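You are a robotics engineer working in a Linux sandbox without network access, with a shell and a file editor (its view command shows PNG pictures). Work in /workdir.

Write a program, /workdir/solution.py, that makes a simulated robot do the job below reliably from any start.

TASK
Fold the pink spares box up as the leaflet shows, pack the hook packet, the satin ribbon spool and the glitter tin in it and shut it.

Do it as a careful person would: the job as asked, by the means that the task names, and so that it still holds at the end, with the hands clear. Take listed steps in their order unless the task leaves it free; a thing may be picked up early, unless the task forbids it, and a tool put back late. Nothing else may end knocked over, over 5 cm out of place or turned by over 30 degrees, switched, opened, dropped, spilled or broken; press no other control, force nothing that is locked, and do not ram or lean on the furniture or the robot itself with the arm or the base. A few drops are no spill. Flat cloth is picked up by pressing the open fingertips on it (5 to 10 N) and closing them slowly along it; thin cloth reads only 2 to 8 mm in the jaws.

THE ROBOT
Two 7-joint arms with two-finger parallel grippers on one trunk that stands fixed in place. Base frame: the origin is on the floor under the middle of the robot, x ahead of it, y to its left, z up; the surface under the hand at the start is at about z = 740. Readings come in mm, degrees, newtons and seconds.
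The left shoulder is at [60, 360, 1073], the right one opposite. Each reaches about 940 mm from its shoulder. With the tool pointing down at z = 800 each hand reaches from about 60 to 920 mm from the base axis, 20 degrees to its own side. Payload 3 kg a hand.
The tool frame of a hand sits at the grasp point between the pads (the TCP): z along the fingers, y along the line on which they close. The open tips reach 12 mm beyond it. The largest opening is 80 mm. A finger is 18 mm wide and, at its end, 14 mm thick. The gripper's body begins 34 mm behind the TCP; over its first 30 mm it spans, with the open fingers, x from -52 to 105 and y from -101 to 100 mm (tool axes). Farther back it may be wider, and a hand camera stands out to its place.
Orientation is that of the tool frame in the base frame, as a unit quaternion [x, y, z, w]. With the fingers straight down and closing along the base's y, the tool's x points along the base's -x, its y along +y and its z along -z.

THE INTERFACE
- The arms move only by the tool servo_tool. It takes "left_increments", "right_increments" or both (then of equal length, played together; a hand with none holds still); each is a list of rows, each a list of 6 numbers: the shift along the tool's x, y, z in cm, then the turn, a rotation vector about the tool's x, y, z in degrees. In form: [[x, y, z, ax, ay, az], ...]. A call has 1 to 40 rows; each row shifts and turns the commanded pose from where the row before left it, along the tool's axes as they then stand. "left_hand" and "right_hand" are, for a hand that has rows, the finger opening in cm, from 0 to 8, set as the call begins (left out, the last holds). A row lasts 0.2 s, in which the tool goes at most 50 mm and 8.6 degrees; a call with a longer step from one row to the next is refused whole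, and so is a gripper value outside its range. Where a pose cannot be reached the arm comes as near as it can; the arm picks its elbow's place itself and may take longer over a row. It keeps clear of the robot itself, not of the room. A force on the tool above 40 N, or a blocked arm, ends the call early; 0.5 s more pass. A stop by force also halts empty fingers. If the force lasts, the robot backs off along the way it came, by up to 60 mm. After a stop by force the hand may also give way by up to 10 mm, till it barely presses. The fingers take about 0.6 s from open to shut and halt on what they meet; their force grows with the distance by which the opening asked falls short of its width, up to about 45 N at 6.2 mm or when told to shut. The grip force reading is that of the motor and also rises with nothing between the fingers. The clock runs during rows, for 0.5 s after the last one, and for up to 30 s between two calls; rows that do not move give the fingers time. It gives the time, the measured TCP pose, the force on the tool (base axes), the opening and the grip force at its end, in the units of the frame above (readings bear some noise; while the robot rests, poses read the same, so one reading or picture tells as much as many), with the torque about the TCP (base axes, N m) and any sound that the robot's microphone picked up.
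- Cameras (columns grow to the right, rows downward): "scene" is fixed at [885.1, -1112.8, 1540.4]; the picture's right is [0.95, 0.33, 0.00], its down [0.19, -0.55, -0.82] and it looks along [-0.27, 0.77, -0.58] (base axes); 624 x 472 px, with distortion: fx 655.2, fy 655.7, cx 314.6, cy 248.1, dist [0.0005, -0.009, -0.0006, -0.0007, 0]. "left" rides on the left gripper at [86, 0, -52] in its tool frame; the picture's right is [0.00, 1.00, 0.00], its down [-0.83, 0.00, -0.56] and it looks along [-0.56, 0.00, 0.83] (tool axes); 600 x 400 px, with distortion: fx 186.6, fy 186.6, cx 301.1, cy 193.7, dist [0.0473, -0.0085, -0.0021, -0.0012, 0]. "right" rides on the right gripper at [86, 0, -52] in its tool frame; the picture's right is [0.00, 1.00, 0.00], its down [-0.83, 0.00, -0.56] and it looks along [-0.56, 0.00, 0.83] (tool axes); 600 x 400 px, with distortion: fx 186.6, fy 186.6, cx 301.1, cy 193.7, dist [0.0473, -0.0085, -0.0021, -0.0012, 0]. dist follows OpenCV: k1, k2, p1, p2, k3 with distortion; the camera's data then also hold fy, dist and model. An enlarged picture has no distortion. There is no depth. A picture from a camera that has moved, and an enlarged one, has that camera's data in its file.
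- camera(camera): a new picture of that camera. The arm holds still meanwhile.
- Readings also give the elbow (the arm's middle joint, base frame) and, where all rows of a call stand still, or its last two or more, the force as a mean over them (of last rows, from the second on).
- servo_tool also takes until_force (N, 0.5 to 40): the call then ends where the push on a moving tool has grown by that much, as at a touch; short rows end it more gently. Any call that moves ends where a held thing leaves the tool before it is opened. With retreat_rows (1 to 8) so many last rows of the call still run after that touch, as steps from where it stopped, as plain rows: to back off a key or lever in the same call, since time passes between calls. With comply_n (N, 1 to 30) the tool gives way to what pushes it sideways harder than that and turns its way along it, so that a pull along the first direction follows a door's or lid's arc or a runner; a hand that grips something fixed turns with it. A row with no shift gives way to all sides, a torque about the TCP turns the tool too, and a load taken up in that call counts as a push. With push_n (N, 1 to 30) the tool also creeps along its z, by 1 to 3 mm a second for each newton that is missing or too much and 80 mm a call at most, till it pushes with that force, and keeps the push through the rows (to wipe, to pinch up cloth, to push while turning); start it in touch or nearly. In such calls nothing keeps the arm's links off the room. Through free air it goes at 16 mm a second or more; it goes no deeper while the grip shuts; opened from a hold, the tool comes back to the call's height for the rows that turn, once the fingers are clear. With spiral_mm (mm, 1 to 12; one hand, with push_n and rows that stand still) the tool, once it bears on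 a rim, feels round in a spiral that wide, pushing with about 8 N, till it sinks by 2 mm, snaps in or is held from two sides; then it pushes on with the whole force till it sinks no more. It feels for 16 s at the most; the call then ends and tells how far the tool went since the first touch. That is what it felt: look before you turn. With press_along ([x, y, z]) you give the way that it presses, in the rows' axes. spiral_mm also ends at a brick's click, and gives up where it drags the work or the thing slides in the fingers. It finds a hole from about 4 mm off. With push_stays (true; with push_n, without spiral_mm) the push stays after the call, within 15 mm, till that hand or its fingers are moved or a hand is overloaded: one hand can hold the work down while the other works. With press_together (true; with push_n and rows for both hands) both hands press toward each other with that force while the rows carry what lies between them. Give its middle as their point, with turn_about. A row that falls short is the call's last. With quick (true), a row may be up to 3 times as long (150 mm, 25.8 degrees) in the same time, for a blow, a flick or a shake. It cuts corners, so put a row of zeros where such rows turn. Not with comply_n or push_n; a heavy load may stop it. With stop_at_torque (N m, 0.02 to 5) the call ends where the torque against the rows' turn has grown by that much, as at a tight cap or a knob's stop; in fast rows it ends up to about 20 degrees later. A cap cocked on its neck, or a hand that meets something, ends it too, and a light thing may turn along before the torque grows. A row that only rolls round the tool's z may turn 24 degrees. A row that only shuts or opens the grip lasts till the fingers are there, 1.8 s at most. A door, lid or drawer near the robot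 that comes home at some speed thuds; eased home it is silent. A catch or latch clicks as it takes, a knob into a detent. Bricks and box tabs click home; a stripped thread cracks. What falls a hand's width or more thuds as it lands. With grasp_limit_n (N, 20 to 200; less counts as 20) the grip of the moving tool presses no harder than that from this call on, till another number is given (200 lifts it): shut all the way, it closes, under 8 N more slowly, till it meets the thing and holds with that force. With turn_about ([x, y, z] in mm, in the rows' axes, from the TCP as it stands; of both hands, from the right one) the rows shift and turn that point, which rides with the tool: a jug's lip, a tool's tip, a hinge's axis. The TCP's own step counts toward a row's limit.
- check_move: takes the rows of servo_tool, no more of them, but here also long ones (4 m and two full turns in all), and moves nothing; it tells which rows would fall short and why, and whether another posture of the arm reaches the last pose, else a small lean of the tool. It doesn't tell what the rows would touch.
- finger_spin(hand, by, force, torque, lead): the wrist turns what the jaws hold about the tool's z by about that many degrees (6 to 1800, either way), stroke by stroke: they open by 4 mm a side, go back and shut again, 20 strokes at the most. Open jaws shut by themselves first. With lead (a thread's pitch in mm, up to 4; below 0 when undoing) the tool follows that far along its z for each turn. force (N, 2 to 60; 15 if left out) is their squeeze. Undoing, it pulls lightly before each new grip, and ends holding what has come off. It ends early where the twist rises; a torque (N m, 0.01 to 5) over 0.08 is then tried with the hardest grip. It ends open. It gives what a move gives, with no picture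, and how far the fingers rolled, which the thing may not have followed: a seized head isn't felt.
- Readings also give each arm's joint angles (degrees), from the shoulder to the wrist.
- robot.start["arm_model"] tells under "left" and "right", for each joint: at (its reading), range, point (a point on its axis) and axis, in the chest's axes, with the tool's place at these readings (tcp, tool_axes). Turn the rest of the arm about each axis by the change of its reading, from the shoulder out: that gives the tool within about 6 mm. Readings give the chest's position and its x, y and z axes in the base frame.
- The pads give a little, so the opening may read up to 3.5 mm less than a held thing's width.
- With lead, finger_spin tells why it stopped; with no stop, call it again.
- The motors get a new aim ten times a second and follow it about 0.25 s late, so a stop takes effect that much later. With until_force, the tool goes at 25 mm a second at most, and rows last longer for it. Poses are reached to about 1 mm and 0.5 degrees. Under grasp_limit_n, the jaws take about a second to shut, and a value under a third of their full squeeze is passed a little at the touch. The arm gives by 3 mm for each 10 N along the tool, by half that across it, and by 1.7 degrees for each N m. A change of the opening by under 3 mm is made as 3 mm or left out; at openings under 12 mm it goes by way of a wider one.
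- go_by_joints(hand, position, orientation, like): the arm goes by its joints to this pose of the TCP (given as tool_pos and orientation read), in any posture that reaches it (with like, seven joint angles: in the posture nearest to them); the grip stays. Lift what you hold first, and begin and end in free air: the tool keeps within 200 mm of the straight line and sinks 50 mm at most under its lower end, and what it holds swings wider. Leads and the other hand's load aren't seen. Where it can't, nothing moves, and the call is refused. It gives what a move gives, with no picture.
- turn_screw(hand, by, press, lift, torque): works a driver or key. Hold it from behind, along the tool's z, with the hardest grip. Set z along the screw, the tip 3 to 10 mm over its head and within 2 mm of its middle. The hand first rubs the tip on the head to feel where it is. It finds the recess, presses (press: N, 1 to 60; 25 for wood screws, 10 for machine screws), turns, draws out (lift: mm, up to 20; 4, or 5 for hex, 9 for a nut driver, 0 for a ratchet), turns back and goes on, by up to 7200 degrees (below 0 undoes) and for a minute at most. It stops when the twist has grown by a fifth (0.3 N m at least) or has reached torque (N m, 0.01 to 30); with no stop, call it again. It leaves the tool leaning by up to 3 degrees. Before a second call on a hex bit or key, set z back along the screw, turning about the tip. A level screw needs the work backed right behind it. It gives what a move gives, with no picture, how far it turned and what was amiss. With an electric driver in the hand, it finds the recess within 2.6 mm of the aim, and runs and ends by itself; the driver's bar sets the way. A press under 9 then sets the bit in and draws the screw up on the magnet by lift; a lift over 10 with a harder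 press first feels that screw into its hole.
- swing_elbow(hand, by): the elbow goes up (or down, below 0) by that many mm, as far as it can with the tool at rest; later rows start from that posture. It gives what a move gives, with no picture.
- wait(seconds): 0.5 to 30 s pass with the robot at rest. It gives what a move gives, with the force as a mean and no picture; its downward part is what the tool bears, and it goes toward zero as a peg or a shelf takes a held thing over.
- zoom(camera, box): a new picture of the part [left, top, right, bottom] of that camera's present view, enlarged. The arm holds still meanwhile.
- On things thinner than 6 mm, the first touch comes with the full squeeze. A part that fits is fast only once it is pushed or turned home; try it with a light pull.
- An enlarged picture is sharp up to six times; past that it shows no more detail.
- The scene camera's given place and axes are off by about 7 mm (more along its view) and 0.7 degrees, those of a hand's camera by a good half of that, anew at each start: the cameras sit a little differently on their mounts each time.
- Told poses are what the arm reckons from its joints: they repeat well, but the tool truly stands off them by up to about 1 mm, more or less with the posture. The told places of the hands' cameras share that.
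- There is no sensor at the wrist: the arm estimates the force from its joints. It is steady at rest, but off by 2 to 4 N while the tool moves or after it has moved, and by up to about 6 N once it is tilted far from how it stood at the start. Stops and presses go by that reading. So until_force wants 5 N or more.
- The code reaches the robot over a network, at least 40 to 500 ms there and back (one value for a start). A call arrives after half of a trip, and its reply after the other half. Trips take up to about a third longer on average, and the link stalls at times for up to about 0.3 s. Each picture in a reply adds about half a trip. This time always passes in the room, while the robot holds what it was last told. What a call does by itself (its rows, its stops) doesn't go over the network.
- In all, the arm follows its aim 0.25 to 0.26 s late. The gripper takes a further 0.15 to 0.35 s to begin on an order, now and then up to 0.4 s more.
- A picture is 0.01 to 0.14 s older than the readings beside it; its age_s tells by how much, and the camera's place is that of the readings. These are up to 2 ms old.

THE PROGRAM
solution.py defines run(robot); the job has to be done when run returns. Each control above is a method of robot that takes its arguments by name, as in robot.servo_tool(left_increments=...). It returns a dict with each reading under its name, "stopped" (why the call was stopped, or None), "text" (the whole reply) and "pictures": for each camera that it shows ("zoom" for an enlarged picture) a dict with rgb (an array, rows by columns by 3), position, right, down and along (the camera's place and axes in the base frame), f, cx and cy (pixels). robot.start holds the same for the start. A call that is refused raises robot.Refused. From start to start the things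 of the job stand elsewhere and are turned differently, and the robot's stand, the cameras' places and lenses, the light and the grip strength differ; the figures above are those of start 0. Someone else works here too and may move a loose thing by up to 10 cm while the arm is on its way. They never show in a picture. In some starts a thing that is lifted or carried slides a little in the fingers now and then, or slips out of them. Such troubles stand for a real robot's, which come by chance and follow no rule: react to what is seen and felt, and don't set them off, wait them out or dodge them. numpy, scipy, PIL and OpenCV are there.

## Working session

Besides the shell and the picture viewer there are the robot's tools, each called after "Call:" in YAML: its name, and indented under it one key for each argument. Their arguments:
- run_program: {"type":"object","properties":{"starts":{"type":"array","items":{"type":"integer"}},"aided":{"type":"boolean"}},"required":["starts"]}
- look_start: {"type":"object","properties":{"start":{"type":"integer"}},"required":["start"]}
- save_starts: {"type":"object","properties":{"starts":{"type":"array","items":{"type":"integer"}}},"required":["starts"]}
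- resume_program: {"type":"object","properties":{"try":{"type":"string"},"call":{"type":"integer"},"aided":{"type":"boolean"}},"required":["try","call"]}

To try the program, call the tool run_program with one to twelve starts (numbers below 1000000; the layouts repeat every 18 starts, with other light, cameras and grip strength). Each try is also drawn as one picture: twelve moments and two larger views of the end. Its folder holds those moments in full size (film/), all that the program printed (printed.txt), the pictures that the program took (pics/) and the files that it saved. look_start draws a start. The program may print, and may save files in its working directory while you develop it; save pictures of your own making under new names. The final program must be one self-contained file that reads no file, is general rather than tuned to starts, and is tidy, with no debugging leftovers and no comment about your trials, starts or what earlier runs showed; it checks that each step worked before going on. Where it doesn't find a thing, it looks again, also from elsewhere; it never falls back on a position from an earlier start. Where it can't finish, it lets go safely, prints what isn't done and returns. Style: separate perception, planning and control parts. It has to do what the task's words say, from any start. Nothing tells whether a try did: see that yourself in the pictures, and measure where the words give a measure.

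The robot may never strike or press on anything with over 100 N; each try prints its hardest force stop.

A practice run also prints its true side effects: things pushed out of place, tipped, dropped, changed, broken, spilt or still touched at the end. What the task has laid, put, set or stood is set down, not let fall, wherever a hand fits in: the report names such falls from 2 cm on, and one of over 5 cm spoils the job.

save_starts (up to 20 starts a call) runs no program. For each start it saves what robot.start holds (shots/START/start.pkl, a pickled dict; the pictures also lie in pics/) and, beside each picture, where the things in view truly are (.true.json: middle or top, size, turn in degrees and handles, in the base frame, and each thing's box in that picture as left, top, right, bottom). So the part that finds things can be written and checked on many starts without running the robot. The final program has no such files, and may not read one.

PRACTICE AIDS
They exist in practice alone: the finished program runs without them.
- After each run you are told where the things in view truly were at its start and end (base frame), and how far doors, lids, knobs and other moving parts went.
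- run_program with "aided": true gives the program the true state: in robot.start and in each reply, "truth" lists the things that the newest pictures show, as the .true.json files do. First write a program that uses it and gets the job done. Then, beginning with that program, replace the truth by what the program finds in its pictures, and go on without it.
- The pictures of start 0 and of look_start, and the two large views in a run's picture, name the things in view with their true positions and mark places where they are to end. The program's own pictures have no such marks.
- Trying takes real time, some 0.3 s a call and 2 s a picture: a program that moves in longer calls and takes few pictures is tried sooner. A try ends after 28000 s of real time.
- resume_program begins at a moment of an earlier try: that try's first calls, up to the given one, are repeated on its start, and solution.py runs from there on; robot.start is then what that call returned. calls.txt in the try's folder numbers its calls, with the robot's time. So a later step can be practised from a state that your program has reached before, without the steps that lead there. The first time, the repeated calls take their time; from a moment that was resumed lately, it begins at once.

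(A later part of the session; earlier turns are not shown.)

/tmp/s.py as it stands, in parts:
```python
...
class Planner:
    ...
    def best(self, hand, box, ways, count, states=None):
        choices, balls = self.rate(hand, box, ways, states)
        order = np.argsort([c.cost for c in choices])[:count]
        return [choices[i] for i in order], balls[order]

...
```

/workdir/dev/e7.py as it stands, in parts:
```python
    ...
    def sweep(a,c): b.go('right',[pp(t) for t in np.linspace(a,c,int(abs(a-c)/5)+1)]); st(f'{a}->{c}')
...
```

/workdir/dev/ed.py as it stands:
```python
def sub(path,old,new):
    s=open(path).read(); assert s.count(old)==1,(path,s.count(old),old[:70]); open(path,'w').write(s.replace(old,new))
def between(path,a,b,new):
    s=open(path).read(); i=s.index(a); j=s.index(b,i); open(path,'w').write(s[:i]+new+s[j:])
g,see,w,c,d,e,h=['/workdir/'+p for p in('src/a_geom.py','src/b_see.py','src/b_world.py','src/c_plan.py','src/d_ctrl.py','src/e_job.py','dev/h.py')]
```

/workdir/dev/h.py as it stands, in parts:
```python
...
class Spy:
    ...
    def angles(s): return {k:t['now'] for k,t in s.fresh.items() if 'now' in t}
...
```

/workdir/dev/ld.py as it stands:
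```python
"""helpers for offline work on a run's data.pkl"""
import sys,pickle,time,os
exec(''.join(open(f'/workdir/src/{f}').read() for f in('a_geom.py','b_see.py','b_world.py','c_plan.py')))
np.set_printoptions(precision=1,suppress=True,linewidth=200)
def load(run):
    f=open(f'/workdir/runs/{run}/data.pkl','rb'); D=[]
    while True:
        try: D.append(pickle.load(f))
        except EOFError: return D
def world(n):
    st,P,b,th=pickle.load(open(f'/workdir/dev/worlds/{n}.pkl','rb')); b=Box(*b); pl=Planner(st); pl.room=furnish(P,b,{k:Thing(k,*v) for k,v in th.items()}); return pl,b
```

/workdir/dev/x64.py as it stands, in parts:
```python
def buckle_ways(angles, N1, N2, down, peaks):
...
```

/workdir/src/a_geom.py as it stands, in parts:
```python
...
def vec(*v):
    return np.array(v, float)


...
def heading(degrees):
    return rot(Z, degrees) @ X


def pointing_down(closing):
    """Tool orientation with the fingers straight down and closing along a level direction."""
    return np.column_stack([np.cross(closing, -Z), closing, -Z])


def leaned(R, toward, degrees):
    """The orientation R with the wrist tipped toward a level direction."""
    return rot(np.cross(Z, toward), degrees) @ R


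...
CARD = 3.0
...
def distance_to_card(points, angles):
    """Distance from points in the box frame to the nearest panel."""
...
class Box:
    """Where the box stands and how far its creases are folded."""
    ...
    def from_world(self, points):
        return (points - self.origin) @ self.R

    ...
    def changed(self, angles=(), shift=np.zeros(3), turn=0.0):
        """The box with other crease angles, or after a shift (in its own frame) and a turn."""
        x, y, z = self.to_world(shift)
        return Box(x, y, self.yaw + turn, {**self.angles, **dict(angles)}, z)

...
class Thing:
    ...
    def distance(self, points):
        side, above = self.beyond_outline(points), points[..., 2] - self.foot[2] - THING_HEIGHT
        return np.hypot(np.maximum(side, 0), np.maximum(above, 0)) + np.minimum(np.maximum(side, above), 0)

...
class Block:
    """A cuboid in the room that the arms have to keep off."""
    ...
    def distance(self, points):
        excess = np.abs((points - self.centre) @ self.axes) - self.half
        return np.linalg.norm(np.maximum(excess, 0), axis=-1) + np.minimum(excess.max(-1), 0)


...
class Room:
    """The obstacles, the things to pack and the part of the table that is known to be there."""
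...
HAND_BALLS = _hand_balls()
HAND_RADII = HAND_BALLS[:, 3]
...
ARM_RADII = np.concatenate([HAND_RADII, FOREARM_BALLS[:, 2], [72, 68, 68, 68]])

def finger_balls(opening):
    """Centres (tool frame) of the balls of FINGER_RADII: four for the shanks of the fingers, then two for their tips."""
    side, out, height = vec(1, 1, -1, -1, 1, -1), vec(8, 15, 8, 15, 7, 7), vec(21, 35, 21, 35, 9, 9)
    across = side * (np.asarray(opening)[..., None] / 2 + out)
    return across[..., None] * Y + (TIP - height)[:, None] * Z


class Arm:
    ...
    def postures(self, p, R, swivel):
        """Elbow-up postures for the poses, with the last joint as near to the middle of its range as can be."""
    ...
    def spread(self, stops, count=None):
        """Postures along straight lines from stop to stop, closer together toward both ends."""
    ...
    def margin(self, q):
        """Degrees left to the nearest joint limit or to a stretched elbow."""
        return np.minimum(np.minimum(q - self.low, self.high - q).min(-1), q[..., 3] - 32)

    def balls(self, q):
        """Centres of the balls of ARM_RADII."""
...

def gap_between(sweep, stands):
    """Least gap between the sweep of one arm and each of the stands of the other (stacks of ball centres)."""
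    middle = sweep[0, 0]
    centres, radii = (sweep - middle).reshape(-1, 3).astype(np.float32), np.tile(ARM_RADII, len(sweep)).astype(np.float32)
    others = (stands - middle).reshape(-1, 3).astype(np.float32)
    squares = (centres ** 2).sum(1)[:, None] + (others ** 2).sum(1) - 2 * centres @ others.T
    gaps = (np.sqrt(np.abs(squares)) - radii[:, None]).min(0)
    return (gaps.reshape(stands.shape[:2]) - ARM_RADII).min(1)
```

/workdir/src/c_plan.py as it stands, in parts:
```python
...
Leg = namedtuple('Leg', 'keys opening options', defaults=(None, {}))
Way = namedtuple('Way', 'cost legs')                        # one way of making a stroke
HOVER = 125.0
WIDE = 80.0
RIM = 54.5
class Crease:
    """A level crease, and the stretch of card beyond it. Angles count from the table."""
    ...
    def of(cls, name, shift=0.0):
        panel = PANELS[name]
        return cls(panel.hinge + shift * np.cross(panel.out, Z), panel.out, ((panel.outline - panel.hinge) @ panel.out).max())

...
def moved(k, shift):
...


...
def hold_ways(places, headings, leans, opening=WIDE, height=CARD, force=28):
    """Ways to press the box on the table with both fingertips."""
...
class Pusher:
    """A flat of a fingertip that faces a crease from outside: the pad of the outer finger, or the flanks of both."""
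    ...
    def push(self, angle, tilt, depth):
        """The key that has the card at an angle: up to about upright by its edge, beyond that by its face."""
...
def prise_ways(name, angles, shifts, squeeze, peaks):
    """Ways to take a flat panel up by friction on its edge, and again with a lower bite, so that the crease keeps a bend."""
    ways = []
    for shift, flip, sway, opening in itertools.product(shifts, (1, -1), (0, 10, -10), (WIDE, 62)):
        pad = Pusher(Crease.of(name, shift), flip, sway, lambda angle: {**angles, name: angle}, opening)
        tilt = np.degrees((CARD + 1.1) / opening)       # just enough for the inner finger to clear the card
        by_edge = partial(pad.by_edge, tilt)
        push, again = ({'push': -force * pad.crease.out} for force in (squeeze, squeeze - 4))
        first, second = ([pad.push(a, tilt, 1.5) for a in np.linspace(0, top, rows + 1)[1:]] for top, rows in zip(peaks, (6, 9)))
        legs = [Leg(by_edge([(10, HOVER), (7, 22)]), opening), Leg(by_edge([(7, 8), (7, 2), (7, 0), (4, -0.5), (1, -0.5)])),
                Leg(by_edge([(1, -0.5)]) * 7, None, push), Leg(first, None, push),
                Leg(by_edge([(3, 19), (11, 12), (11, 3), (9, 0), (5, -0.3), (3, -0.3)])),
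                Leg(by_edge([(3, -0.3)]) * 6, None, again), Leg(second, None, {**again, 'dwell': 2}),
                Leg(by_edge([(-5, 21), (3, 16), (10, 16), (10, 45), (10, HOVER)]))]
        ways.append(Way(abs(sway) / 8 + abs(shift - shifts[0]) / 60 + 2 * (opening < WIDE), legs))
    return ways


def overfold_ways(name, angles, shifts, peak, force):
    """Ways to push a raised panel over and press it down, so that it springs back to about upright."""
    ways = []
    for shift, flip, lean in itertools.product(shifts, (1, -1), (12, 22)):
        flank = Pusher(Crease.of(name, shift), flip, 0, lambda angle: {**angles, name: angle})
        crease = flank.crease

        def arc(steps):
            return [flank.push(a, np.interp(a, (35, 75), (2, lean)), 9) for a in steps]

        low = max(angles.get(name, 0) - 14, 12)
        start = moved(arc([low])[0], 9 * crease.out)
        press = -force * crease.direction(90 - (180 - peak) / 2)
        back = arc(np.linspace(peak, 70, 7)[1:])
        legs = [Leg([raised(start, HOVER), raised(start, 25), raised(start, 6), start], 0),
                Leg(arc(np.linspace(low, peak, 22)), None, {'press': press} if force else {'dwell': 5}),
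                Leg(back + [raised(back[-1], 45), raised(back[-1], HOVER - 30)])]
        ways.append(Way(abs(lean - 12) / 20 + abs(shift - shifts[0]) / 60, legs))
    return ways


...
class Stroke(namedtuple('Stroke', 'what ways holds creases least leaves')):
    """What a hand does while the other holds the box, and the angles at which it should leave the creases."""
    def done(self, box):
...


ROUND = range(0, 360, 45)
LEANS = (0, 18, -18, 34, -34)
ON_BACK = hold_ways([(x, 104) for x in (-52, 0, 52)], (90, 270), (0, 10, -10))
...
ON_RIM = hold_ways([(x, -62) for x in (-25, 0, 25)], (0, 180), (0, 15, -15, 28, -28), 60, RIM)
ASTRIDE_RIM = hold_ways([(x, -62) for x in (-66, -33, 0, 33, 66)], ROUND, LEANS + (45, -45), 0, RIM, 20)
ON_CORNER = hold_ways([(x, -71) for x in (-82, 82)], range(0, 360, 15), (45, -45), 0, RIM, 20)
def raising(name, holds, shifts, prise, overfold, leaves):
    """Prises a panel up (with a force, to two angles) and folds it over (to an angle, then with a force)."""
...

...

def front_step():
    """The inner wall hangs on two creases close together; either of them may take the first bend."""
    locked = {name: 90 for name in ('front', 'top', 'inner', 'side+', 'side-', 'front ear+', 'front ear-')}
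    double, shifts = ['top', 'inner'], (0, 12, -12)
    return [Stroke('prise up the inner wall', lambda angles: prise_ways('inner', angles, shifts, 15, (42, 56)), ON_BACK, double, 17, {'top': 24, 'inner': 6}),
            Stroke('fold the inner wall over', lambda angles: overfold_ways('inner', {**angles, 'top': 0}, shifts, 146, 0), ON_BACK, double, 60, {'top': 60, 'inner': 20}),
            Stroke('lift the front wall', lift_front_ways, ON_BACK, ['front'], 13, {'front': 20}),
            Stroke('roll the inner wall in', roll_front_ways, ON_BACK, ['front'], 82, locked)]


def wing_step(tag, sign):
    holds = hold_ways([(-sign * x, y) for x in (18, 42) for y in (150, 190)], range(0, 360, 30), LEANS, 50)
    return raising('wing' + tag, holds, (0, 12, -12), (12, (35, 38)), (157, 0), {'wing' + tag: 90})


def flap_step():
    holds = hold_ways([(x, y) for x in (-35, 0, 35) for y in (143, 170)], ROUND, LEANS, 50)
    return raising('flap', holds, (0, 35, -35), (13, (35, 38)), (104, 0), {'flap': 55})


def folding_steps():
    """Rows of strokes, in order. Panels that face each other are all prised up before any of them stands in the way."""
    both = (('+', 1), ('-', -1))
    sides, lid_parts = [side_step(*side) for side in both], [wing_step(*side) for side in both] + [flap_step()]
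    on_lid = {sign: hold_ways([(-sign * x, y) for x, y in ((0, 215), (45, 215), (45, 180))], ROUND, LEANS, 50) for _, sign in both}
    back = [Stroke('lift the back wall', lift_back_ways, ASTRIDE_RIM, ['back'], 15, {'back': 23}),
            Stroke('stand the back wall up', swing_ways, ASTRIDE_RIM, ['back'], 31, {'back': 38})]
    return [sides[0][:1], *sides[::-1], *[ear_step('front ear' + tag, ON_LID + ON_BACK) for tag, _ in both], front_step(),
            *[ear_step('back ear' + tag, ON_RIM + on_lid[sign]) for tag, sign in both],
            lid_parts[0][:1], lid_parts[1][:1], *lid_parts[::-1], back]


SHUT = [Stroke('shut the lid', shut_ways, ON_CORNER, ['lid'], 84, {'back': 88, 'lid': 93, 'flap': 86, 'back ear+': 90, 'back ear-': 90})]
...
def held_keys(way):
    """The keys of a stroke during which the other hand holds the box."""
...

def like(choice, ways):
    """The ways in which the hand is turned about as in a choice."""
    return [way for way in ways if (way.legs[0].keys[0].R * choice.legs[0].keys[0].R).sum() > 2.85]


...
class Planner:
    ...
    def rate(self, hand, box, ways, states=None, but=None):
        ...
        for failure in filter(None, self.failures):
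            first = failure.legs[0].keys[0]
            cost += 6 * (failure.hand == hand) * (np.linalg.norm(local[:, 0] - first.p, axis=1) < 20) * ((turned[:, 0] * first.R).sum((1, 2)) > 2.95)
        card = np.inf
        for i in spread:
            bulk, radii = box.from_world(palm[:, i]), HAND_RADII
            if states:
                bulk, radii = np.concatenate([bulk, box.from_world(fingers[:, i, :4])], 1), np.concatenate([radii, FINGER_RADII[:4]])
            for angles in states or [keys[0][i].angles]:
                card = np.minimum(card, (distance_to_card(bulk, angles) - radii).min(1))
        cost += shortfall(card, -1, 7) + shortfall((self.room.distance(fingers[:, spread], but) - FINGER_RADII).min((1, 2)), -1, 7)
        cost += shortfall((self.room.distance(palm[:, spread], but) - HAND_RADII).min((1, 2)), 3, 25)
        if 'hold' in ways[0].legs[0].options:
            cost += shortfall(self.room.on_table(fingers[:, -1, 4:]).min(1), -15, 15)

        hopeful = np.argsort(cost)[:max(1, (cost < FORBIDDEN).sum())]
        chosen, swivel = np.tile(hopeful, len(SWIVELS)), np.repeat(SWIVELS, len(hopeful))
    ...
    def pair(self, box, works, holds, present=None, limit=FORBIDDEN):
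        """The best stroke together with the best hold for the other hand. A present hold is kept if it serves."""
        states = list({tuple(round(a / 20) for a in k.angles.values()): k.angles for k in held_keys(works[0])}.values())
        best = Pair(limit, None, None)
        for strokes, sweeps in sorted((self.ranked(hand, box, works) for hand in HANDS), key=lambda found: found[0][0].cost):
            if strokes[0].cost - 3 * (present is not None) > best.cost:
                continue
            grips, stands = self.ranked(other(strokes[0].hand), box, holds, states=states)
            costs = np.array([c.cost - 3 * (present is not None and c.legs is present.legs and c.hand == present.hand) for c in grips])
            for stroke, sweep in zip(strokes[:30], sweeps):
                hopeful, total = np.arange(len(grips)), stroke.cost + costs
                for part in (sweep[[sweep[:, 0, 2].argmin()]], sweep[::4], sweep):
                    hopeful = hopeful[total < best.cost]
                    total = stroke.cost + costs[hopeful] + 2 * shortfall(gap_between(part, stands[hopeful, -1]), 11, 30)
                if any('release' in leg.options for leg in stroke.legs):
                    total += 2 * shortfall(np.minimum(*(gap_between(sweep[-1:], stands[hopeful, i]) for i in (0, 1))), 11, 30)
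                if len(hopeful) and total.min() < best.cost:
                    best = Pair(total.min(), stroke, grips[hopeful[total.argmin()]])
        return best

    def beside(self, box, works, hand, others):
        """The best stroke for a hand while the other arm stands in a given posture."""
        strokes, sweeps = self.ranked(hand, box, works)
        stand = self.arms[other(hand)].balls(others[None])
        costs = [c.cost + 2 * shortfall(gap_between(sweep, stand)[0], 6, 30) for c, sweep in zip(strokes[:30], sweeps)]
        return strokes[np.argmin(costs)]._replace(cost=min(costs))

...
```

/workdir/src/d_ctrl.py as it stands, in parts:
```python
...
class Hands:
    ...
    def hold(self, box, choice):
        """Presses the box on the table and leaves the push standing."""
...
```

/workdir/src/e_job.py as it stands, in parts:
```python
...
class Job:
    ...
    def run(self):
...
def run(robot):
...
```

```bash
cd /workdir/dev; cp ../src/c_plan.py c_plan_v7.py; cat > /tmp/e1.py <<'E'
from ed import *
sub(g,'''    """Least gap between the sweep of one arm and each of the stands of the other (stacks of ball centres)."""''','''    """Least gap, beyond what the robot insists on, between the sweep of one arm and each of the stands of the other (stacks of ball centres)."""''')
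sub(g,'''    return (gaps.reshape(stands.shape[:2]) - ARM_RADII).min(1)''','''    return (gaps.reshape(stands.shape[:2]) - ARM_RADII).min(1) - 13''')
sub(c,'''stands[hopeful, -1]), 11, 30)''','''stands[hopeful, -1]), 5, 20)''')
sub(c,'''for i in (0, 1))), 11, 30)''','''for i in (0, 1))), 5, 20)''')
sub(c,'''gap_between(sweep, stand)[0], 6, 30)''','''gap_between(sweep, stand)[0], 1, 20)''')
sub(c,'''def overfold_ways(''','''def buckle_ways(angles):
    """Ways to fold the inner wall over with one pad. A hard squeeze along the card makes its own crease give, not the one beside it."""
    ways = []
    for shift, flip, sway, lean in itertools.product((0, 8, -8), (1, -1), (0, 8, -8), (10, 22)):
        pad = Pusher(Crease.of('inner', shift), flip, sway, lambda angle: {**angles, 'inner': angle}, WIDE)
        tilt = np.degrees((CARD + 1.1) / WIDE)
        by_edge = partial(pad.by_edge, tilt)
        feel, hard, eased = ({'push': -force * pad.crease.out} for force in (10, 28, 16))

        def arc(steps):
            return [pad.push(a, np.interp(a, (60, 110), (tilt, lean)), np.interp(a, (60, 90), (1.5, 14))) for a in steps]

        back = arc(np.linspace(140, 66, 7)[1:])
        legs = [Leg(by_edge([(10, HOVER), (7, 22)]), WIDE), Leg(by_edge([(7, 8), (7, 2), (7, 0), (4, -0.5), (1, -0.5)])),
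                Leg(by_edge([(1, -0.5)]) * 4, None, feel), Leg(by_edge([(1, -1.5)]) * 5, None, hard), Leg(arc(np.linspace(6, 36, 6)), None, hard),
                Leg(arc([36, 36, *np.linspace(36, 60, 6)]), None, eased), Leg(arc(np.linspace(68, 140, 13)), None, {'dwell': 5}),
                Leg(back + [moved(back[-1], 10 * pad.crease.out + height * Z) for height in (10, 45, HOVER - 30)])]
        ways.append(Way(abs(sway) / 8 + abs(shift) / 30 + lean / 40, legs))
    return ways


def overfold_ways(''')
between(c,'def front_step():','def wing_step(','''def front_step():
    locked = {name: 90 for name in ('front', 'top', 'inner', 'side+', 'side-', 'front ear+', 'front ear-')}
    return [Stroke('fold the inner wall over', buckle_ways, ON_BACK, ['inner', 'top'], 60, {'inner': 78, 'top': 6}),
            Stroke('lift the front wall', lift_front_ways, ON_BACK, ['front'], 13, {'front': 20}),
            Stroke('roll the inner wall in', roll_front_ways, ON_BACK, ['front'], 82, locked)]


''')
sub(c,'''LEANS = (0, 18, -18, 34, -34)''','''LEANS = (0, 18, -18, 33, 45)''')
sub(c,'''ROUND, LEANS + (45, -45), 0, RIM, 20)''','''ROUND, LEANS + (-33, -45), 0, RIM, 20)''')
sub(c,'''        states = list({tuple(round(a / 20) for a in k.angles.values()): k.angles for k in held_keys(works[0])}.values())
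''','''        states = distinct_states(held_keys(works[0]))
''')
sub(c,'''def like(choice''','''def distinct_states(keys):
    """The creases at the first and last of some keys, and between them wherever they differ much from all before."""
    states = [keys[0].angles, keys[-1].angles]
    for k in sorted(keys, key=lambda k: -sum(k.angles.values())):
        if all(max(abs(angle - state.get(name, 0)) for name, angle in k.angles.items()) > 12 for state in states):
            states.append(k.angles)
    return states


def like(choice''')
sub(c,'''            for angles in states or [keys[0][i].angles]:''','''            for angles in [keys[0][i].angles] if states is None else states if i == spread[-1] else states[:2]:''')
E
python3 /tmp/e1.py 2>&1 || PYTHONPATH=. python3 /tmp/e1.py; cat ed.py; cd ..; python3 - <<'E'
exec(open('/workdir/dev/ld.py').read())
R=pointing_down(heading(0)); print(leaned(R,R[:,0],30)); 
for l in (33,45,-33):
    w=hold_ways([(0,0)],(0,),(l,))[0].legs[0].keys[-1]; print(l,((w.p+HAND_BALLS[:,:3]@w.R.T)[:,2]-HAND_RADII).min())
E
```

```text
Traceback (most recent call last):
  File "/tmp/e1.py", line 1, in <module>
    from ed import *
ModuleNotFoundError: No module named 'ed'
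def sub(path,old,new):
    s=open(path).read(); assert s.count(old)==1,(path,s.count(old),old[:70]); open(path,'w').write(s.replace(old,new))
def between(path,a,b,new):
    s=open(path).read(); i=s.index(a); j=s.index(b,i); open(path,'w').write(s[:i]+new+s[j:])
g,see,w,c,d,e,h=['/workdir/'+p for p in('src/a_geom.py','src/b_see.py','src/b_world.py','src/c_plan.py','src/d_ctrl.py','src/e_job.py','dev/h.py')]
[[ 0.   1.   0. ]
 [ 0.9  0.  -0.5]
 [-0.5  0.  -0.9]]
33 1.19403768549029
45 -23.07106781186549
-33 31.36776870572887
```

```bash
cd /workdir/dev; PYTHONPATH=. python3 - <<'E'
from ed import *
sub(c,'LEANS = (0, 18, -18, 33, 45)','LEANS = (0, 18, -18, -33, -45)')
sub(c,'LEANS + (-33, -45)','LEANS + (33, 45)')
E
cat > s6.py <<'E'
"""map of step costs over box places without obstacles: python3 dev/s6.py STEP"""
exec(open('/workdir/dev/ld.py').read())
pl,b=world(0); pl.room=Room([Block(vec(5000,0,0),np.eye(3),(1,1,1))],np.array([(-2000,-2000),(2000,-2000),(2000,2000),(-2000,2000.)]))
ang={}; steps=folding_steps()+[SHUT]; pts=[(x,y) for x in (480,560,640) for y in (-240,-100)]
print(' '*28,'  '.join(f'{str(p):<24}' for p in pts)); done=set()
for S in steps:
    for s in S:
        if s.what in done: continue
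        done.add(s.what)
        if any(a in s.what for a in sys.argv[1:]):
            t=time.time(); W=s.ways(ang)
            print(f'{s.what:<28}','  '.join(''.join(f'{min(pl.pair(Box(x,y,yaw,ang),W,s.holds,limit=30).cost,30):3.0f}' for yaw in (-10,20,50,80,110,140,180,215)) for x,y in pts),f'{(time.time()-t)/48:.1f}s',flush=True)
        ang={**ang,**s.leaves}
E
export OMP_NUM_THREADS=1 OPENBLAS_NUM_THREADS=1; (python3 s6.py 'inner' 'prise up the wing' > /tmp/a.txt &  python3 s6.py 'flap' 'back wall' shut > /tmp/b.txt; wait); cat /tmp/a.txt /tmp/b.txt
```

```text
                             (480, -240)               (480, -100)               (560, -240)               (560, -100)               (640, -240)               (640, -100)             
fold the inner wall over       1  1  1  1  1  1  2  2    1  1  1  1  1  1  1  1    1  1  1  1  3  1  1  2    1  1  1  1  1  1  1  1    1  1  1  2 30  1  1  2    1  1  1  1 30  1  1  1 0.4s
roll the inner wall in         5  4  4  5  5  4  5  4    4  4  3  4  4  3  3  5    5  4  4  5  6  4  4  4    4  4  3  4  3  4  3  4    5  4  4  5 30  4 30  4    4  4  3  5  7  4  3  4 0.3s
prise up the wing+            11 30 30 30 30 30 30 30   30 30 30 30 30 11 30 30   10 30 30 30 30 30 30 30   12 10 30 30 30 30 30 30   10 10 30 30 30 30 30 30   30 10 30 30 30 30 30 30 0.7s
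prise up the wing-            30 30 30 30 30 10 30 30   30 30 30 30 30 10 30 30   30 30 30 30 10 10 30 30   30 30 30 30 12 10 30 30   30 30 30 30 10 30 30 30   30 30 30 30 30 10 30 30 0.6s
                             (480, -240)               (480, -100)               (560, -240)               (560, -100)               (640, -240)               (640, -100)             
prise up the flap             30 30 30 30 30 30 30 30   30 30 30 30 30 30 30 30   30 30 30 30 30 30 30 30   30 30 30 30 30 30 30 30   30 30 30 30 30 30 30 30   30 30 30 30 30 30 30 30 0.6s
fold the flap over             1  1  2  3 30 30  3 30    1  2 10  7  5 30  2  1    1  1  2  5  8  3 30 30    1  2  3  7  8  5  1  1    1  2  2  7  8  2 30 30    1  2  2  7  5  2  1 30 0.4s
lift the back wall             2  1  1  2  2  2  2  0    2  3  2  2  2  2  2  1    2  3  2  2  2  1  2  1    2  1  2  2  2  1  2  1    3  9 30  2  2  2  2  1    2  3  1  2  2  2  2  1 0.7s
stand the back wall up         1  1  2  2 30 30  0  0    0  2  3  2  3 30  0  0    0  0  3  2 30  1  0  0    0  1  4  2  3  4  0  0    0  1  3  2 30  0  0  5    0  1  5  2  4  1  0  1 0.5s
shut the lid                   3  3  2  2 30 11  2  2    2  4  4  2  3 30  2  2    3 30 30  3 30  4  3  2    3  4  8  2  3  5  2  2   30 30 30 11 30  4  4 30    3  9 30  2  6  4  5  3 0.3s
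```

```bash
cd /workdir/dev; PYTHONPATH=. python3 - <<'E'
from ed import *
s=open(g).read(); i=s.index('def gap_between'); s=s[:i]+'''def gap_between(sweep, stands):
    """Least room to spare between the sweep of one arm and each of the stands of the other (stacks of ball centres)."""
    centres, others = ((balls - sweep[0, 0]).reshape(-1, 3).astype(np.float32) for balls in (sweep, stands))
    squares = (centres ** 2).sum(1)[:, None] - 2 * centres @ others.T
    nearest = squares.reshape(sweep.shape[:2] + stands.shape[:2]).min(0) + (others ** 2).sum(1).reshape(stands.shape[:2])
    return (np.sqrt(np.abs(nearest)) - KEEP_APART[:, None]).min((0, 2))
'''
open(g,'w').write(s)
sub(g,'''

def finger_balls(''','''IS_LINK = ARM_RADII > 40
KEEP_APART = (ARM_RADII[:, None] + ARM_RADII + 13 * (IS_LINK[:, None] | IS_LINK)).astype(np.float32)     # the robot insists on a gap at its links


def finger_balls(''')
E
cat >> ld.py <<'E'
def parts(pl,b,c,states=None):
    arm=pl.arms[c.hand]; B=arm.balls(c.postures); keys=[k for l in c.legs for k in l.keys]; n=len(HAND_RADII)
    card=min((distance_to_card(b.from_world(x[:n]),k.angles or b.angles)-HAND_RADII).min() for x,k in zip(B,keys)); m=np.minimum(c.postures-arm.low,arm.high-c.postures).min(0)
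    R=keys[min(5,len(keys)-1)].R
    return f'{c.hand[0]}{c.cost:.0f} card{card:.0f} tab{(B[...,2]-ARM_RADII).min()-740:.0f} mar{arm.margin(c.postures).min():.0f}j{m.argmin()+1} room{min((pl.room.distance(B)-ARM_RADII).min(),99):.0f} z{(-10*R[:2,2]).round()}'
def explain(pl,b,p):
    if p.work is None: return 'none'
    A,B=pl.arms[p.work.hand].balls(p.work.postures),pl.arms[p.hold.hand].balls(p.hold.postures[-1:])[0]
    G=(np.linalg.norm(A[:,:,None]-B,axis=-1)-KEEP_APART); k,i,j=np.unravel_index(G.argmin(),G.shape)
    return f'{p.cost:.0f}<gap{G.min():.0f}@{k}:{i},{j} W {parts(pl,b,p.work)} H {parts(pl,b,p.hold)} {p.hold.legs[0].keys[-1].p[:2].round()}>'
def empty():
    pl,b=world(0); pl.room=Room([Block(vec(5000,0,0),np.eye(3),(1,1,1))],np.array([(-2000,-2000),(2000,-2000),(2000,2000),(-2000,2000.)])); return pl
def stroke_at(what):
    ang={}
    for S in folding_steps()+[SHUT]:
        for s in S:
            if s.what==what: return s,ang
            ang={**ang,**s.leaves}
E
export OMP_NUM_THREADS=1 OPENBLAS_NUM_THREADS=1; (python3 s6.py 'prise up the wing' > /tmp/a.txt &  python3 s6.py 'prise up the flap' 'stand' > /tmp/b.txt; wait); cat /tmp/a.txt /tmp/b.txt; python3 - <<'E'
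exec(open('/workdir/dev/ld.py').read())
pl=empty()
for what in('prise up the wing-','prise up the flap'):
    s,a=stroke_at(what)
    for yaw in(-10,20,50,80,110,140):
        b=Box(560,-170,yaw,a); print(yaw,explain(pl,b,pl.pair(b,s.ways(a),s.holds,limit=400)))
E
```

```text
                             (480, -240)               (480, -100)               (560, -240)               (560, -100)               (640, -240)               (640, -100)             
prise up the wing+             5  5 30 30 30  9 30 30    7  4  4 14 30 11 10  5    4  4 11 30 30 30 30 30    6  5  4 13 30 30 10  6    4  4  7 30 30 30 30 30   13  4  6 13 30 30 30 30 0.8s
prise up the wing-            12 12 12 30 11  4 10 30    6 30 12 30  9  4  3  6   30 12 12  8  5  3 30 30    6 30 13  9  6  4  3  9   30 30  7  6  3  3 30 30    7 30  9  4  4  3 12 30 0.7s
                             (480, -240)               (480, -100)               (560, -240)               (560, -100)               (640, -240)               (640, -100)             
prise up the flap              8 30 30 30 30 11 30 30    8  8 30 30 30 30  9  8    8  9 30 30 30  8 30 30    8  8  8 30 30  8 30 30    8  9 30 30 10  8 30 30    8  8  8 30  9  8 30 30 0.7s
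stand the back wall up         1  1  2  2 30 30  0  0    0  2  3  2  3 30  0  0    0  0  3  2 30  1  0  0    0  1  4  2  3  4  0  0    0  1  3  2 30  0  0  5    0  1  5  2  4  1  0  1 0.5s
-10 8<gap8@45:22,34 W l1 card42 tab43 mar41j4 room99 z[-1.  2.] H r2 card12 tab30 mar45j2 room99 z[ 3. -2.] [ 38. 152.]>
20 13<gap7@40:16,23 W l1 card42 tab43 mar31j4 room99 z[-1.  2.] H r6 card-0 tab31 mar57j4 room99 z[-0. -5.] [ 42. 151.]>
50 10<gap8@32:0,7 W r2 card23 tab44 mar12j4 room99 z[-1.  2.] H l4 card25 tab31 mar6j6 room99 z[3. 5.] [ 42. 189.]>
80 8<gap11@32:9,8 W r3 card42 tab44 mar7j4 room99 z[-1. -2.] H l3 card16 tab31 mar8j6 room99 z[5. 3.] [ 41. 150.]>
110 5<gap18@32:9,8 W r3 card42 tab42 mar10j4 room99 z[-1. -0.] H l2 card16 tab31 mar18j6 room99 z[5. 3.] [ 41. 150.]>
140 3<gap15@32:9,8 W r1 card42 tab43 mar27j4 room99 z[-1.  2.] H l2 card16 tab31 mar47j2 room99 z[5. 3.] [ 41. 150.]>
-10 8<gap7@39:0,17 W l1 card42 tab43 mar49j2 room99 z[-0.  1.] H r2 card4 tab30 mar32j6 room99 z[-2. -2.] [-32. 146.]>
20 8<gap7@39:9,17 W l1 card42 tab43 mar40j4 room99 z[-0.  1.] H r2 card4 tab30 mar27j4 room99 z[-2. -2.] [-32. 146.]>
50 214<gap-0@20:15,23 W r2 card42 tab44 mar19j4 room99 z[-2.  1.] H l2 card19 tab31 mar50j2 room99 z[ 4. -4.] [ 34. 171.]>
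80 217<gap-0@20:16,23 W l2 card37 tab43 mar35j4 room99 z[2. 1.] H r5 card-1 tab31 mar29j4 room99 z[-4. -4.] [-34. 144.]>
110 217<gap-0@20:16,23 W l2 card37 tab43 mar49j6 room99 z[2. 1.] H r5 card-1 tab31 mar38j4 room99 z[-4. -4.] [-34. 144.]>
140 8<gap10@38:9,21 W r3 card42 tab44 mar16j4 room99 z[-2.  1.] H l2 card4 tab30 mar46j2 room99 z[ 2. -2.] [ 32. 146.]>
```

```bash
cd /workdir/dev; PYTHONPATH=. python3 - <<'E'
from ed import *
sub(c,"(0, 10, -10), (WIDE, 62)):","(0, 10, -10), (WIDE, 62, 48)):")
sub(c,"""        legs = [Leg(by_edge([(10, HOVER), (7, 22)]), opening), Leg(by_edge([(7, 8), (7, 2), (7, 0), (4, -0.5), (1, -0.5)])),
                Leg(by_edge([(1, -0.5)]) * 7""","""        legs = [Leg(by_edge([(30, HOVER), (7, 22)]), opening), Leg(by_edge([(7, 8), (7, 2), (7, 0), (4, -0.5), (1, -0.5)])),
                Leg(by_edge([(1, -0.5)]) * 7""")
sub(c,"(10, 16), (10, 45), (10, HOVER)]))]","(10, 16), (18, 45), (30, HOVER)]))]")
sub(c,"+ 2 * (opening < WIDE), legs))","+ (WIDE - opening) ** 2 / 250, legs))")
sub(c,"stands[hopeful, -1]), 5, 20)","stands[hopeful, -1]), 4, 18)")
E
export OMP_NUM_THREADS=1 OPENBLAS_NUM_THREADS=1; (python3 s6.py 'prise up the wing' > /tmp/a.txt &  python3 s6.py 'prise up the flap' 'prise up the side+' > /tmp/b.txt; wait); cat /tmp/a.txt /tmp/b.txt; python3 - <<'E'
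exec(open('/workdir/dev/ld.py').read())
pl=empty()
for what in('prise up the wing-','prise up the flap'):
    s,a=stroke_at(what)
    for yaw in(-10,20,50,80,110,140):
        b=Box(560,-170,yaw,a); p=pl.pair(b,s.ways(a),s.holds,limit=400); print(yaw,explain(pl,b,p),p.work and p.work.legs[0].opening)
E
```

```text
                             (480, -240)               (480, -100)               (560, -240)               (560, -100)               (640, -240)               (640, -100)             
prise up the wing+             4  4 11 11  7  3 30 30    6  3  4  9 11  3  6  4    3  3  5 11  3  3 30 30    5  3  3  6  3  3  9  4    4  3  4 10  3  3 30 30   12  3  3  4  3  4 13 30 0.8s
prise up the wing-             7  7  7 13  9  3  9 30    3  4  7 30  8  4  3  5    9  7 10  8  4  3 30 30    3  5  4  7  5  3  3  8   10  7  5  4  3  3 30 30    5  7  5  3  3  3  9 30 0.8s
                             (480, -240)               (480, -100)               (560, -240)               (560, -100)               (640, -240)               (640, -100)             
prise up the side+             2  3  3  3  3  3  3  5    3  3  3  3  3  3  3  4    2  3  3  3  3  3  4  3    3  3  2  3  3  3  4  3    3  3  3  3  3  3 30 30    3  3  2  3  2  3 12  3 0.7s
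prise up the flap              7 30 30 30 30 10 30 30    7  6 30 30 30 30  8  6    7  8 30 30 30  7 30 30    7  7  7 30 30  7 30 30    7  8 10 11 11  7 30 30    7  7  7 30  9  7 30 30 0.8s
-10 5<gap10@40:9,17 W l1 card42 tab43 mar37j4 room99 z[-1.  2.] H r2 card12 tab30 mar45j2 room99 z[ 3. -2.] [ 38. 152.]> 80.0
20 5<gap9@40:26,34 W r1 card9 tab42 mar25j4 room99 z[-1. -0.] H l2 card16 tab31 mar55j2 room99 z[5. 3.] [ 41. 150.]> 62
50 10<gap8@32:0,7 W r3 card23 tab44 mar8j4 room99 z[-1.  2.] H l4 card25 tab31 mar6j6 room99 z[3. 5.] [ 42. 189.]> 80.0
80 8<gap11@32:9,8 W r4 card42 tab44 mar5j4 room99 z[-1. -2.] H l3 card16 tab31 mar8j6 room99 z[5. 3.] [ 41. 150.]> 80.0
110 4<gap18@32:9,8 W r2 card42 tab42 mar11j4 room99 z[-1. -0.] H l2 card16 tab31 mar18j6 room99 z[5. 3.] [ 41. 150.]> 62
140 3<gap18@32:9,8 W r1 card42 tab42 mar29j4 room99 z[-1. -0.] H l2 card16 tab31 mar47j2 room99 z[5. 3.] [ 41. 150.]> 62
-10 7<gap6@40:27,34 W l1 card42 tab43 mar41j7 room99 z[-0.  1.] H r2 card4 tab30 mar48j2 room99 z[ 2. -2.] [ 32. 146.]> 80.0
20 7<gap7@39:9,17 W l1 card42 tab43 mar37j4 room99 z[-0.  1.] H r2 card4 tab30 mar27j4 room99 z[-2. -2.] [-32. 146.]> 80.0
50 211<gap-0@20:15,23 W l2 card42 tab44 mar30j4 room99 z[-2.  1.] H r2 card19 tab31 mar60j2 room99 z[ 4. -4.] [ 34. 171.]> 80.0
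80 215<gap-0@20:16,23 W l2 card37 tab43 mar32j4 room99 z[2. 1.] H r5 card-1 tab31 mar29j4 room99 z[-4. -4.] [-34. 144.]> 80.0
110 215<gap-0@20:16,23 W l2 card37 tab43 mar49j6 room99 z[2. 1.] H r5 card-1 tab31 mar38j4 room99 z[-4. -4.] [-34. 144.]> 80.0
140 6<gap14@40:9,21 W r4 card42 tab43 mar13j4 room99 z[-2.  1.] H l2 card4 tab30 mar46j2 room99 z[ 2. -2.] [ 32. 146.]> 62
```

```bash
cd /workdir/dev; export OMP_NUM_THREADS=1 OPENBLAS_NUM_THREADS=1; cat > /tmp/q.py <<'E'
src=open('/workdir/dev/ld.py').read().replace(".read() for f in",".read().replace('strokes[:30]','strokes[:300]') for f in")
exec(src)
pl=empty()
s,a=stroke_at('prise up the flap')
holds=hold_ways([(x,y) for x in(-45,-25,0,25,45) for y in (143,155,170)],range(0,360,22),(0,18,-18,-27,-36,-46),50)
W=prise_ways('flap',a,(0,25,-25,45,-45),13,(35,38))
for yaw in eval(sys.argv[1]):
    b=Box(560,-170,yaw,a); p=pl.pair(b,W,holds,limit=400); print(yaw,explain(pl,b,p),p.work and (p.work.legs[0].opening,p.work.legs[1].keys[-1].p,p.hold.legs[0].keys[-1].R[:,1],p.hold.legs[0].keys[-1].R[:,2]))
E
python3 /tmp/q.py 35,50,65 > /tmp/a.txt & python3 /tmp/q.py 80,95,110,125 > /tmp/b.txt; wait; cat /tmp/a.txt /tmp/b.txt
```

```text
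35 2<gap12@40:16,28 W l1 card42 tab43 mar29j4 room99 z[-0.  1.] H r1 card9 tab49 mar32j4 room99 z[-0. -0.] [-45. 143.]> (80.0, array([ 45. , 244.7,  13.7]), array([-0.3,  0.9,  0. ]), array([ 0.,  0., -1.]))
50 2<gap12@40:16,28 W l1 card42 tab43 mar25j4 room99 z[-0.  1.] H r0 card9 tab49 mar25j4 room99 z[-0. -0.] [-45. 143.]> (80.0, array([ 45. , 244.7,  13.7]), array([-0.3,  0.9,  0. ]), array([ 0.,  0., -1.]))
65 2<gap12@40:16,28 W l1 card42 tab43 mar27j4 room99 z[-0.  1.] H r1 card9 tab49 mar19j4 room99 z[-0. -0.] [-45. 143.]> (80.0, array([ 45. , 244.7,  13.7]), array([-0.3,  0.9,  0. ]), array([ 0.,  0., -1.]))
80 2<gap12@40:16,28 W l1 card42 tab43 mar35j4 room99 z[-0.  1.] H r1 card9 tab49 mar16j4 room99 z[-0. -0.] [-45. 143.]> (80.0, array([ 45. , 244.7,  13.7]), array([-0.3,  0.9,  0. ]), array([ 0.,  0., -1.]))
95 4<gap19@40:23,23 W l2 card42 tab42 mar15j7 room99 z[-0.  1.] H r2 card14 tab28 mar33j4 room99 z[-3. -5.] [-45. 170.]> (62, array([ 45. , 253.9,  13.7]), array([ 0.9, -0.5, -0. ]), array([ 0.3,  0.5, -0.8]))
110 4<gap11@6:28,23 W l1 card42 tab43 mar29j7 room99 z[-0.  1.] H r2 card8 tab28 mar34j4 room99 z[-5. -4.] [-45. 170.]> (80.0, array([ 45. , 244.7,  13.7]), array([ 0.6, -0.8,  0. ]), array([ 0.5,  0.4, -0.8]))
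125 4<gap11@6:28,23 W l1 card42 tab43 mar43j7 room99 z[-0.  1.] H r2 card8 tab28 mar42j4 room99 z[-5. -4.] [-45. 170.]> (80.0, array([ 45. , 244.7,  13.7]), array([ 0.6, -0.8,  0. ]), array([ 0.5,  0.4, -0.8]))
```

```bash
cd /workdir/dev; PYTHONPATH=. python3 - <<'E'
from ed import *
sub(c,"(0, 10, -10), (WIDE, 62, 48)):","(0, 10, -10), (WIDE, 62)):")
between(c,"def flap_step():","def folding_steps","""def flap_step():
    holds = hold_ways([(x, 170) for x in (-44, 0, 44)], range(0, 360, 30), LEANS, 50)
    holds += hold_ways([(x, 146) for x in (-44, 44)], (45, 75, 105, 135, 225, 255, 285, 315), LEANS, 50)
    return raising('flap', holds, (0, 45, -45), (13, (35, 38)), (104, 0), {'flap': 55})


""")
sub(c,"""            for stroke, sweep in zip(strokes[:30], sweeps):
                hopeful,""","""            for stroke, sweep in zip(strokes[:60], sweeps):
                if stroke.cost + costs.min() >= best.cost:
                    break
                hopeful,""")
sub(c,"for c, sweep in zip(strokes[:30], sweeps)]","for c, sweep in zip(strokes[:60], sweeps)]")
E
export OMP_NUM_THREADS=1 OPENBLAS_NUM_THREADS=1; (python3 s6.py 'prise up the wing' > /tmp/a.txt &  python3 s6.py 'flap'  > /tmp/b.txt; wait); cat /tmp/a.txt /tmp/b.txt; python3 - <<'E'
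exec(open('/workdir/dev/ld.py').read())
import cProfile,pstats
pl,b=world(12); s,a=stroke_at('prise up the flap'); b=b.changed(a)
cProfile.run('[pl.pair(b,s.ways(a),s.holds) for _ in range(3)]','/tmp/p'); pstats.Stats('/tmp/p').sort_stats('cumtime').print_stats(18)
E
```

```text
                             (480, -240)               (480, -100)               (560, -240)               (560, -100)               (640, -240)               (640, -100)             
prise up the wing+             3  4  8 11  7  3 30 30    5  3  4  8 11  3  5  3    3  3  4  9  3  3 30 30    4  3  3  5  3  3  6  4    4  3  4  7  3  3 30 30    6  3  3  3  3  4 30 30 0.8s
prise up the wing-             7  7  7 13  9  3  7 30    3  4  6 12  8  3  3  5    8  7  9  8  4  3 30 30    3  5  4  7  4  3  3  5    9  7  5  4  3  3 30 30    5  7  5  3  3  3  8 30 0.6s
                             (480, -240)               (480, -100)               (560, -240)               (560, -100)               (640, -240)               (640, -100)             
prise up the flap              2  2  4  4  5  7  4 30    2  2  5  4  4  4  3  2    2  3  2  4  4  3  8 30    2  2  2  3  4  4  5  4    2  2  2  6  5  2 30 30    4  2  2  3  4  2  5 30 0.7s
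fold the flap over             1  0  2  2 30 30  3 30    1  1  4  2  3  4  2  1    1  1  1  2  4  2  6 30    1  1  2  2  3  4  2  2    1  1  1  3  3  2 30 30    1  1  1  3  3  1  2 30 0.4s
Mon Dec 28 01:46:59 2026    /tmp/p

         1030404 function calls (1025634 primitive calls) in 2.363 seconds

   Ordered by: cumulative time
   List reduced from 191 to 18 due to restriction <18>

   ncalls  tottime  percall  cumtime  percall filename:lineno(function)
        1    0.000    0.000    2.366    2.366 {built-in method builtins.exec}
        1    0.003    0.003    2.366    2.366 <string>:1(<module>)
        3    0.007    0.002    2.116    0.705 <string>:1266(pair)
       12    0.001    0.000    1.809    0.151 <string>:1256(ranked)
       12    0.020    0.002    1.807    0.151 <string>:1214(rate)
      234    0.222    0.001    1.090    0.005 <string>:302(inverse)
       12    0.003    0.000    0.663    0.055 <string>:328(track)
21408/16638    0.006    0.000    0.658    0.000 {built-in method builtins.sorted}
        9    0.000    0.000    0.654    0.073 <string>:1270(<genexpr>)
       12    0.001    0.000    0.440    0.037 <string>:317(postures)
     1080    0.349    0.000    0.395    0.000 <string>:289(forward)
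    11469    0.365    0.000    0.365    0.000 {method 'reduce' of 'numpy.ufunc' objects}
      138    0.188    0.001    0.331    0.002 <string>:130(distance_to_card)
      558    0.108    0.000    0.292    0.001 <string>:366(gap_between)
       36    0.000    0.000    0.269    0.007 <string>:237(distance)
        3    0.000    0.000    0.247    0.082 <string>:1116(<lambda>)
        3    0.002    0.001    0.247    0.082 <string>:821(prise_ways)
```

```bash
cd /workdir/dev; export OMP_NUM_THREADS=1 OPENBLAS_NUM_THREADS=1; cat > slots.py <<'E'
import numpy as np,itertools,sys
from scipy.optimize import differential_evolution
def h(a): return np.stack([np.cos(np.radians(a)),np.sin(np.radians(a))],-1)
def sd(p,c,yaw,L,W,r):
    d=p-c[:,None]; u=h(yaw)[:,None]; e=np.stack([np.abs((d*u).sum(-1))-L/2+r,np.abs(d[...,1]*u[...,0]-d[...,0]*u[...,1])-W/2+r],-1)
    return np.linalg.norm(np.maximum(e,0),axis=-1)+np.minimum(e.max(-1),0)-r
S={'p':(60,38,0),'s':(50,50,25),'t':(41,41,20.5)}
def slack(v,across,order,detail=False):
    v=v.reshape(3,3,-1); out=[]; done=[]
    for k,(x,y,a) in zip(order,v):
        L,W,r=S[k]; c=np.stack([x,y],-1); a=np.round(a/15)*15 if k!='p' else np.round(a/90)*90; u=h(a); w=h(a+90); half=(L,W)[across if k=='p' else 0]/2; yaw=a-90*(across if k=='p' else 0)
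        P=lambda pts,u=u,w=w:np.stack([c+i*u+j*w for i,j in pts],1)
        tip=P([(s*(half+o),j) for s in(1,-1) for o in(4.5,11,18.5) for j in(-9,0,9)]); crank=P([(s*(half+30.5),j) for s in(1,-1) for j in(-9,9)])
        line=P([(r*np.cos(t),r*np.sin(t)) for t in np.linspace(0,6.283,25)]) if r else P([(i*30,j*19) for i in np.linspace(-1,1,7) for j in np.linspace(-1,1,5)],h(yaw),h(yaw+90))
        out+=[np.minimum(85-np.abs(crank[...,0]),np.minimum(crank[...,1]+58,61.5-crank[...,1])).min(1),np.minimum(81-np.abs(line[...,0]),np.minimum(line[...,1]+54,61.5-line[...,1])).min(1)]
        for o in done: out+=[sd(tip,*o).min(1),sd(line,*o).min(1)]
        done.append((c,yaw,L,W,r))
    out=np.array(out); return out if detail else -(out.min(0)+0.02*np.minimum(out,12).mean(0))
for order in sys.argv[1:]:
  for across in(0,1):
    R=sorted((differential_evolution(slack,[(-65,65),(-40,45),(0,179)]*3,args=(across,order),vectorized=True,updating='deferred',popsize=60,maxiter=350,seed=s,polish=False,tol=1e-4) for s in range(4)),key=lambda r:r.fun)
    for r in R[:2]: print(order,across,round(-r.fun,1),r.x.reshape(3,3).round().tolist(),slack(r.x[:,None],across,order,True).ravel().round())
E
python3 slots.py pst spt > /tmp/a.txt & python3 slots.py stp pts > /tmp/b.txt; wait; cat /tmp/a.txt /tmp/b.txt
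```

```text
pst 0 9.0 [[-12.0, 33.0, 16.0], [-14.0, -20.0, 16.0], [48.0, 2.0, 94.0]] [13.  9. 15.  9. 16.  9.  9. 12. 21. 12. 29. 21.]
pst 0 9.0 [[12.0, 33.0, 164.0], [8.0, -20.0, 165.0], [-48.0, 2.0, 90.0]] [12.  9. 15.  9. 18.  9.  9. 12. 21. 13. 22. 14.]
pst 1 8.4 [[43.0, 1.0, 73.0], [-21.0, 28.0, 18.0], [-25.0, -25.0, 159.0]] [ 9.  8.  8.  8.  8. 10.  8.  8.  8. 18. 21.  8.]
pst 1 5.1 [[-28.0, -19.0, 168.0], [44.0, -0.0, 115.0], [-1.0, 35.0, 19.0]] [ 7.  5.  5. 12. 32. 29.  5.  6.  5.  5. 12. 12.]
spt 0 9.0 [[-17.0, -20.0, 175.0], [-12.0, 33.0, 35.0], [48.0, 2.0, 91.0]] [13.  9. 13.  9. 28. 10.  9. 12. 31. 23. 21. 12.]
spt 0 9.0 [[7.0, 27.0, 176.0], [12.0, -26.0, 27.0], [-49.0, 2.0, 95.0]] [22. 10. 12.  9. 28.  9.  9. 12. 22. 16. 22. 12.]
spt 1 8.5 [[20.0, 28.0, 176.0], [-43.0, 1.0, 123.0], [25.0, -25.0, 11.0]] [10.  8.  9.  8. 28.  8.  8.  8. 22.  8.  8. 18.]
spt 1 8.5 [[-20.0, 28.0, 177.0], [43.0, 1.0, 120.0], [-25.0, -25.0, 166.0]] [10.  8. 10.  8. 28.  8.  8.  8. 22.  8.  8. 18.]
stp 0 9.0 [[-10.0, -19.0, 164.0], [51.0, 2.0, 96.0], [-15.0, 34.0, 0.0]] [16. 10.  9.  9. 28. 19.  9.  9. 28.  9.  9. 18.]
stp 0 9.0 [[10.0, -20.0, 15.0], [-52.0, 2.0, 97.0], [15.0, 34.0, 155.0]] [15.  9.  9.  9. 28. 20.  9.  9. 28. 10.  9. 18.]
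stp 1 8.6 [[21.0, -21.0, 175.0], [13.0, 33.0, 179.0], [-43.0, -0.0, 62.0]] [ 8.  8. 20.  8. 22.  8.  8.  8. 30.  9. 26.  8.]
stp 1 8.6 [[-19.0, 28.0, 6.0], [-26.0, -25.0, 3.0], [43.0, -0.0, 80.0]] [10.  8.  8.  8. 23.  8.  8.  8. 28.  8. 39. 18.]
pts 0 9.0 [[-12.0, -26.0, 162.0], [49.0, 2.0, 85.0], [-13.0, 27.0, 20.0]] [12.  9.  9. 12. 22. 12. 12. 10. 16.  9. 12. 22.]
pts 0 7.4 [[17.0, 33.0, 44.0], [21.0, -20.0, 16.0], [-42.0, 2.0, 121.0]] [ 8. 10. 12. 13. 17. 13.  7. 14. 34.  7. 15. 22.]
pts 1 6.8 [[8.0, 19.0, 158.0], [54.0, 2.0, 89.0], [-43.0, 2.0, 115.0]] [28. 12.  9.  7. 18.  7.  7. 13. 13.  7. 54. 51.]
pts 1 6.8 [[-8.0, 19.0, 25.0], [-54.0, 2.0, 96.0], [43.0, 2.0, 54.0]] [28. 12.  9.  7. 18.  7.  7. 13. 12.  7. 54. 51.]
```

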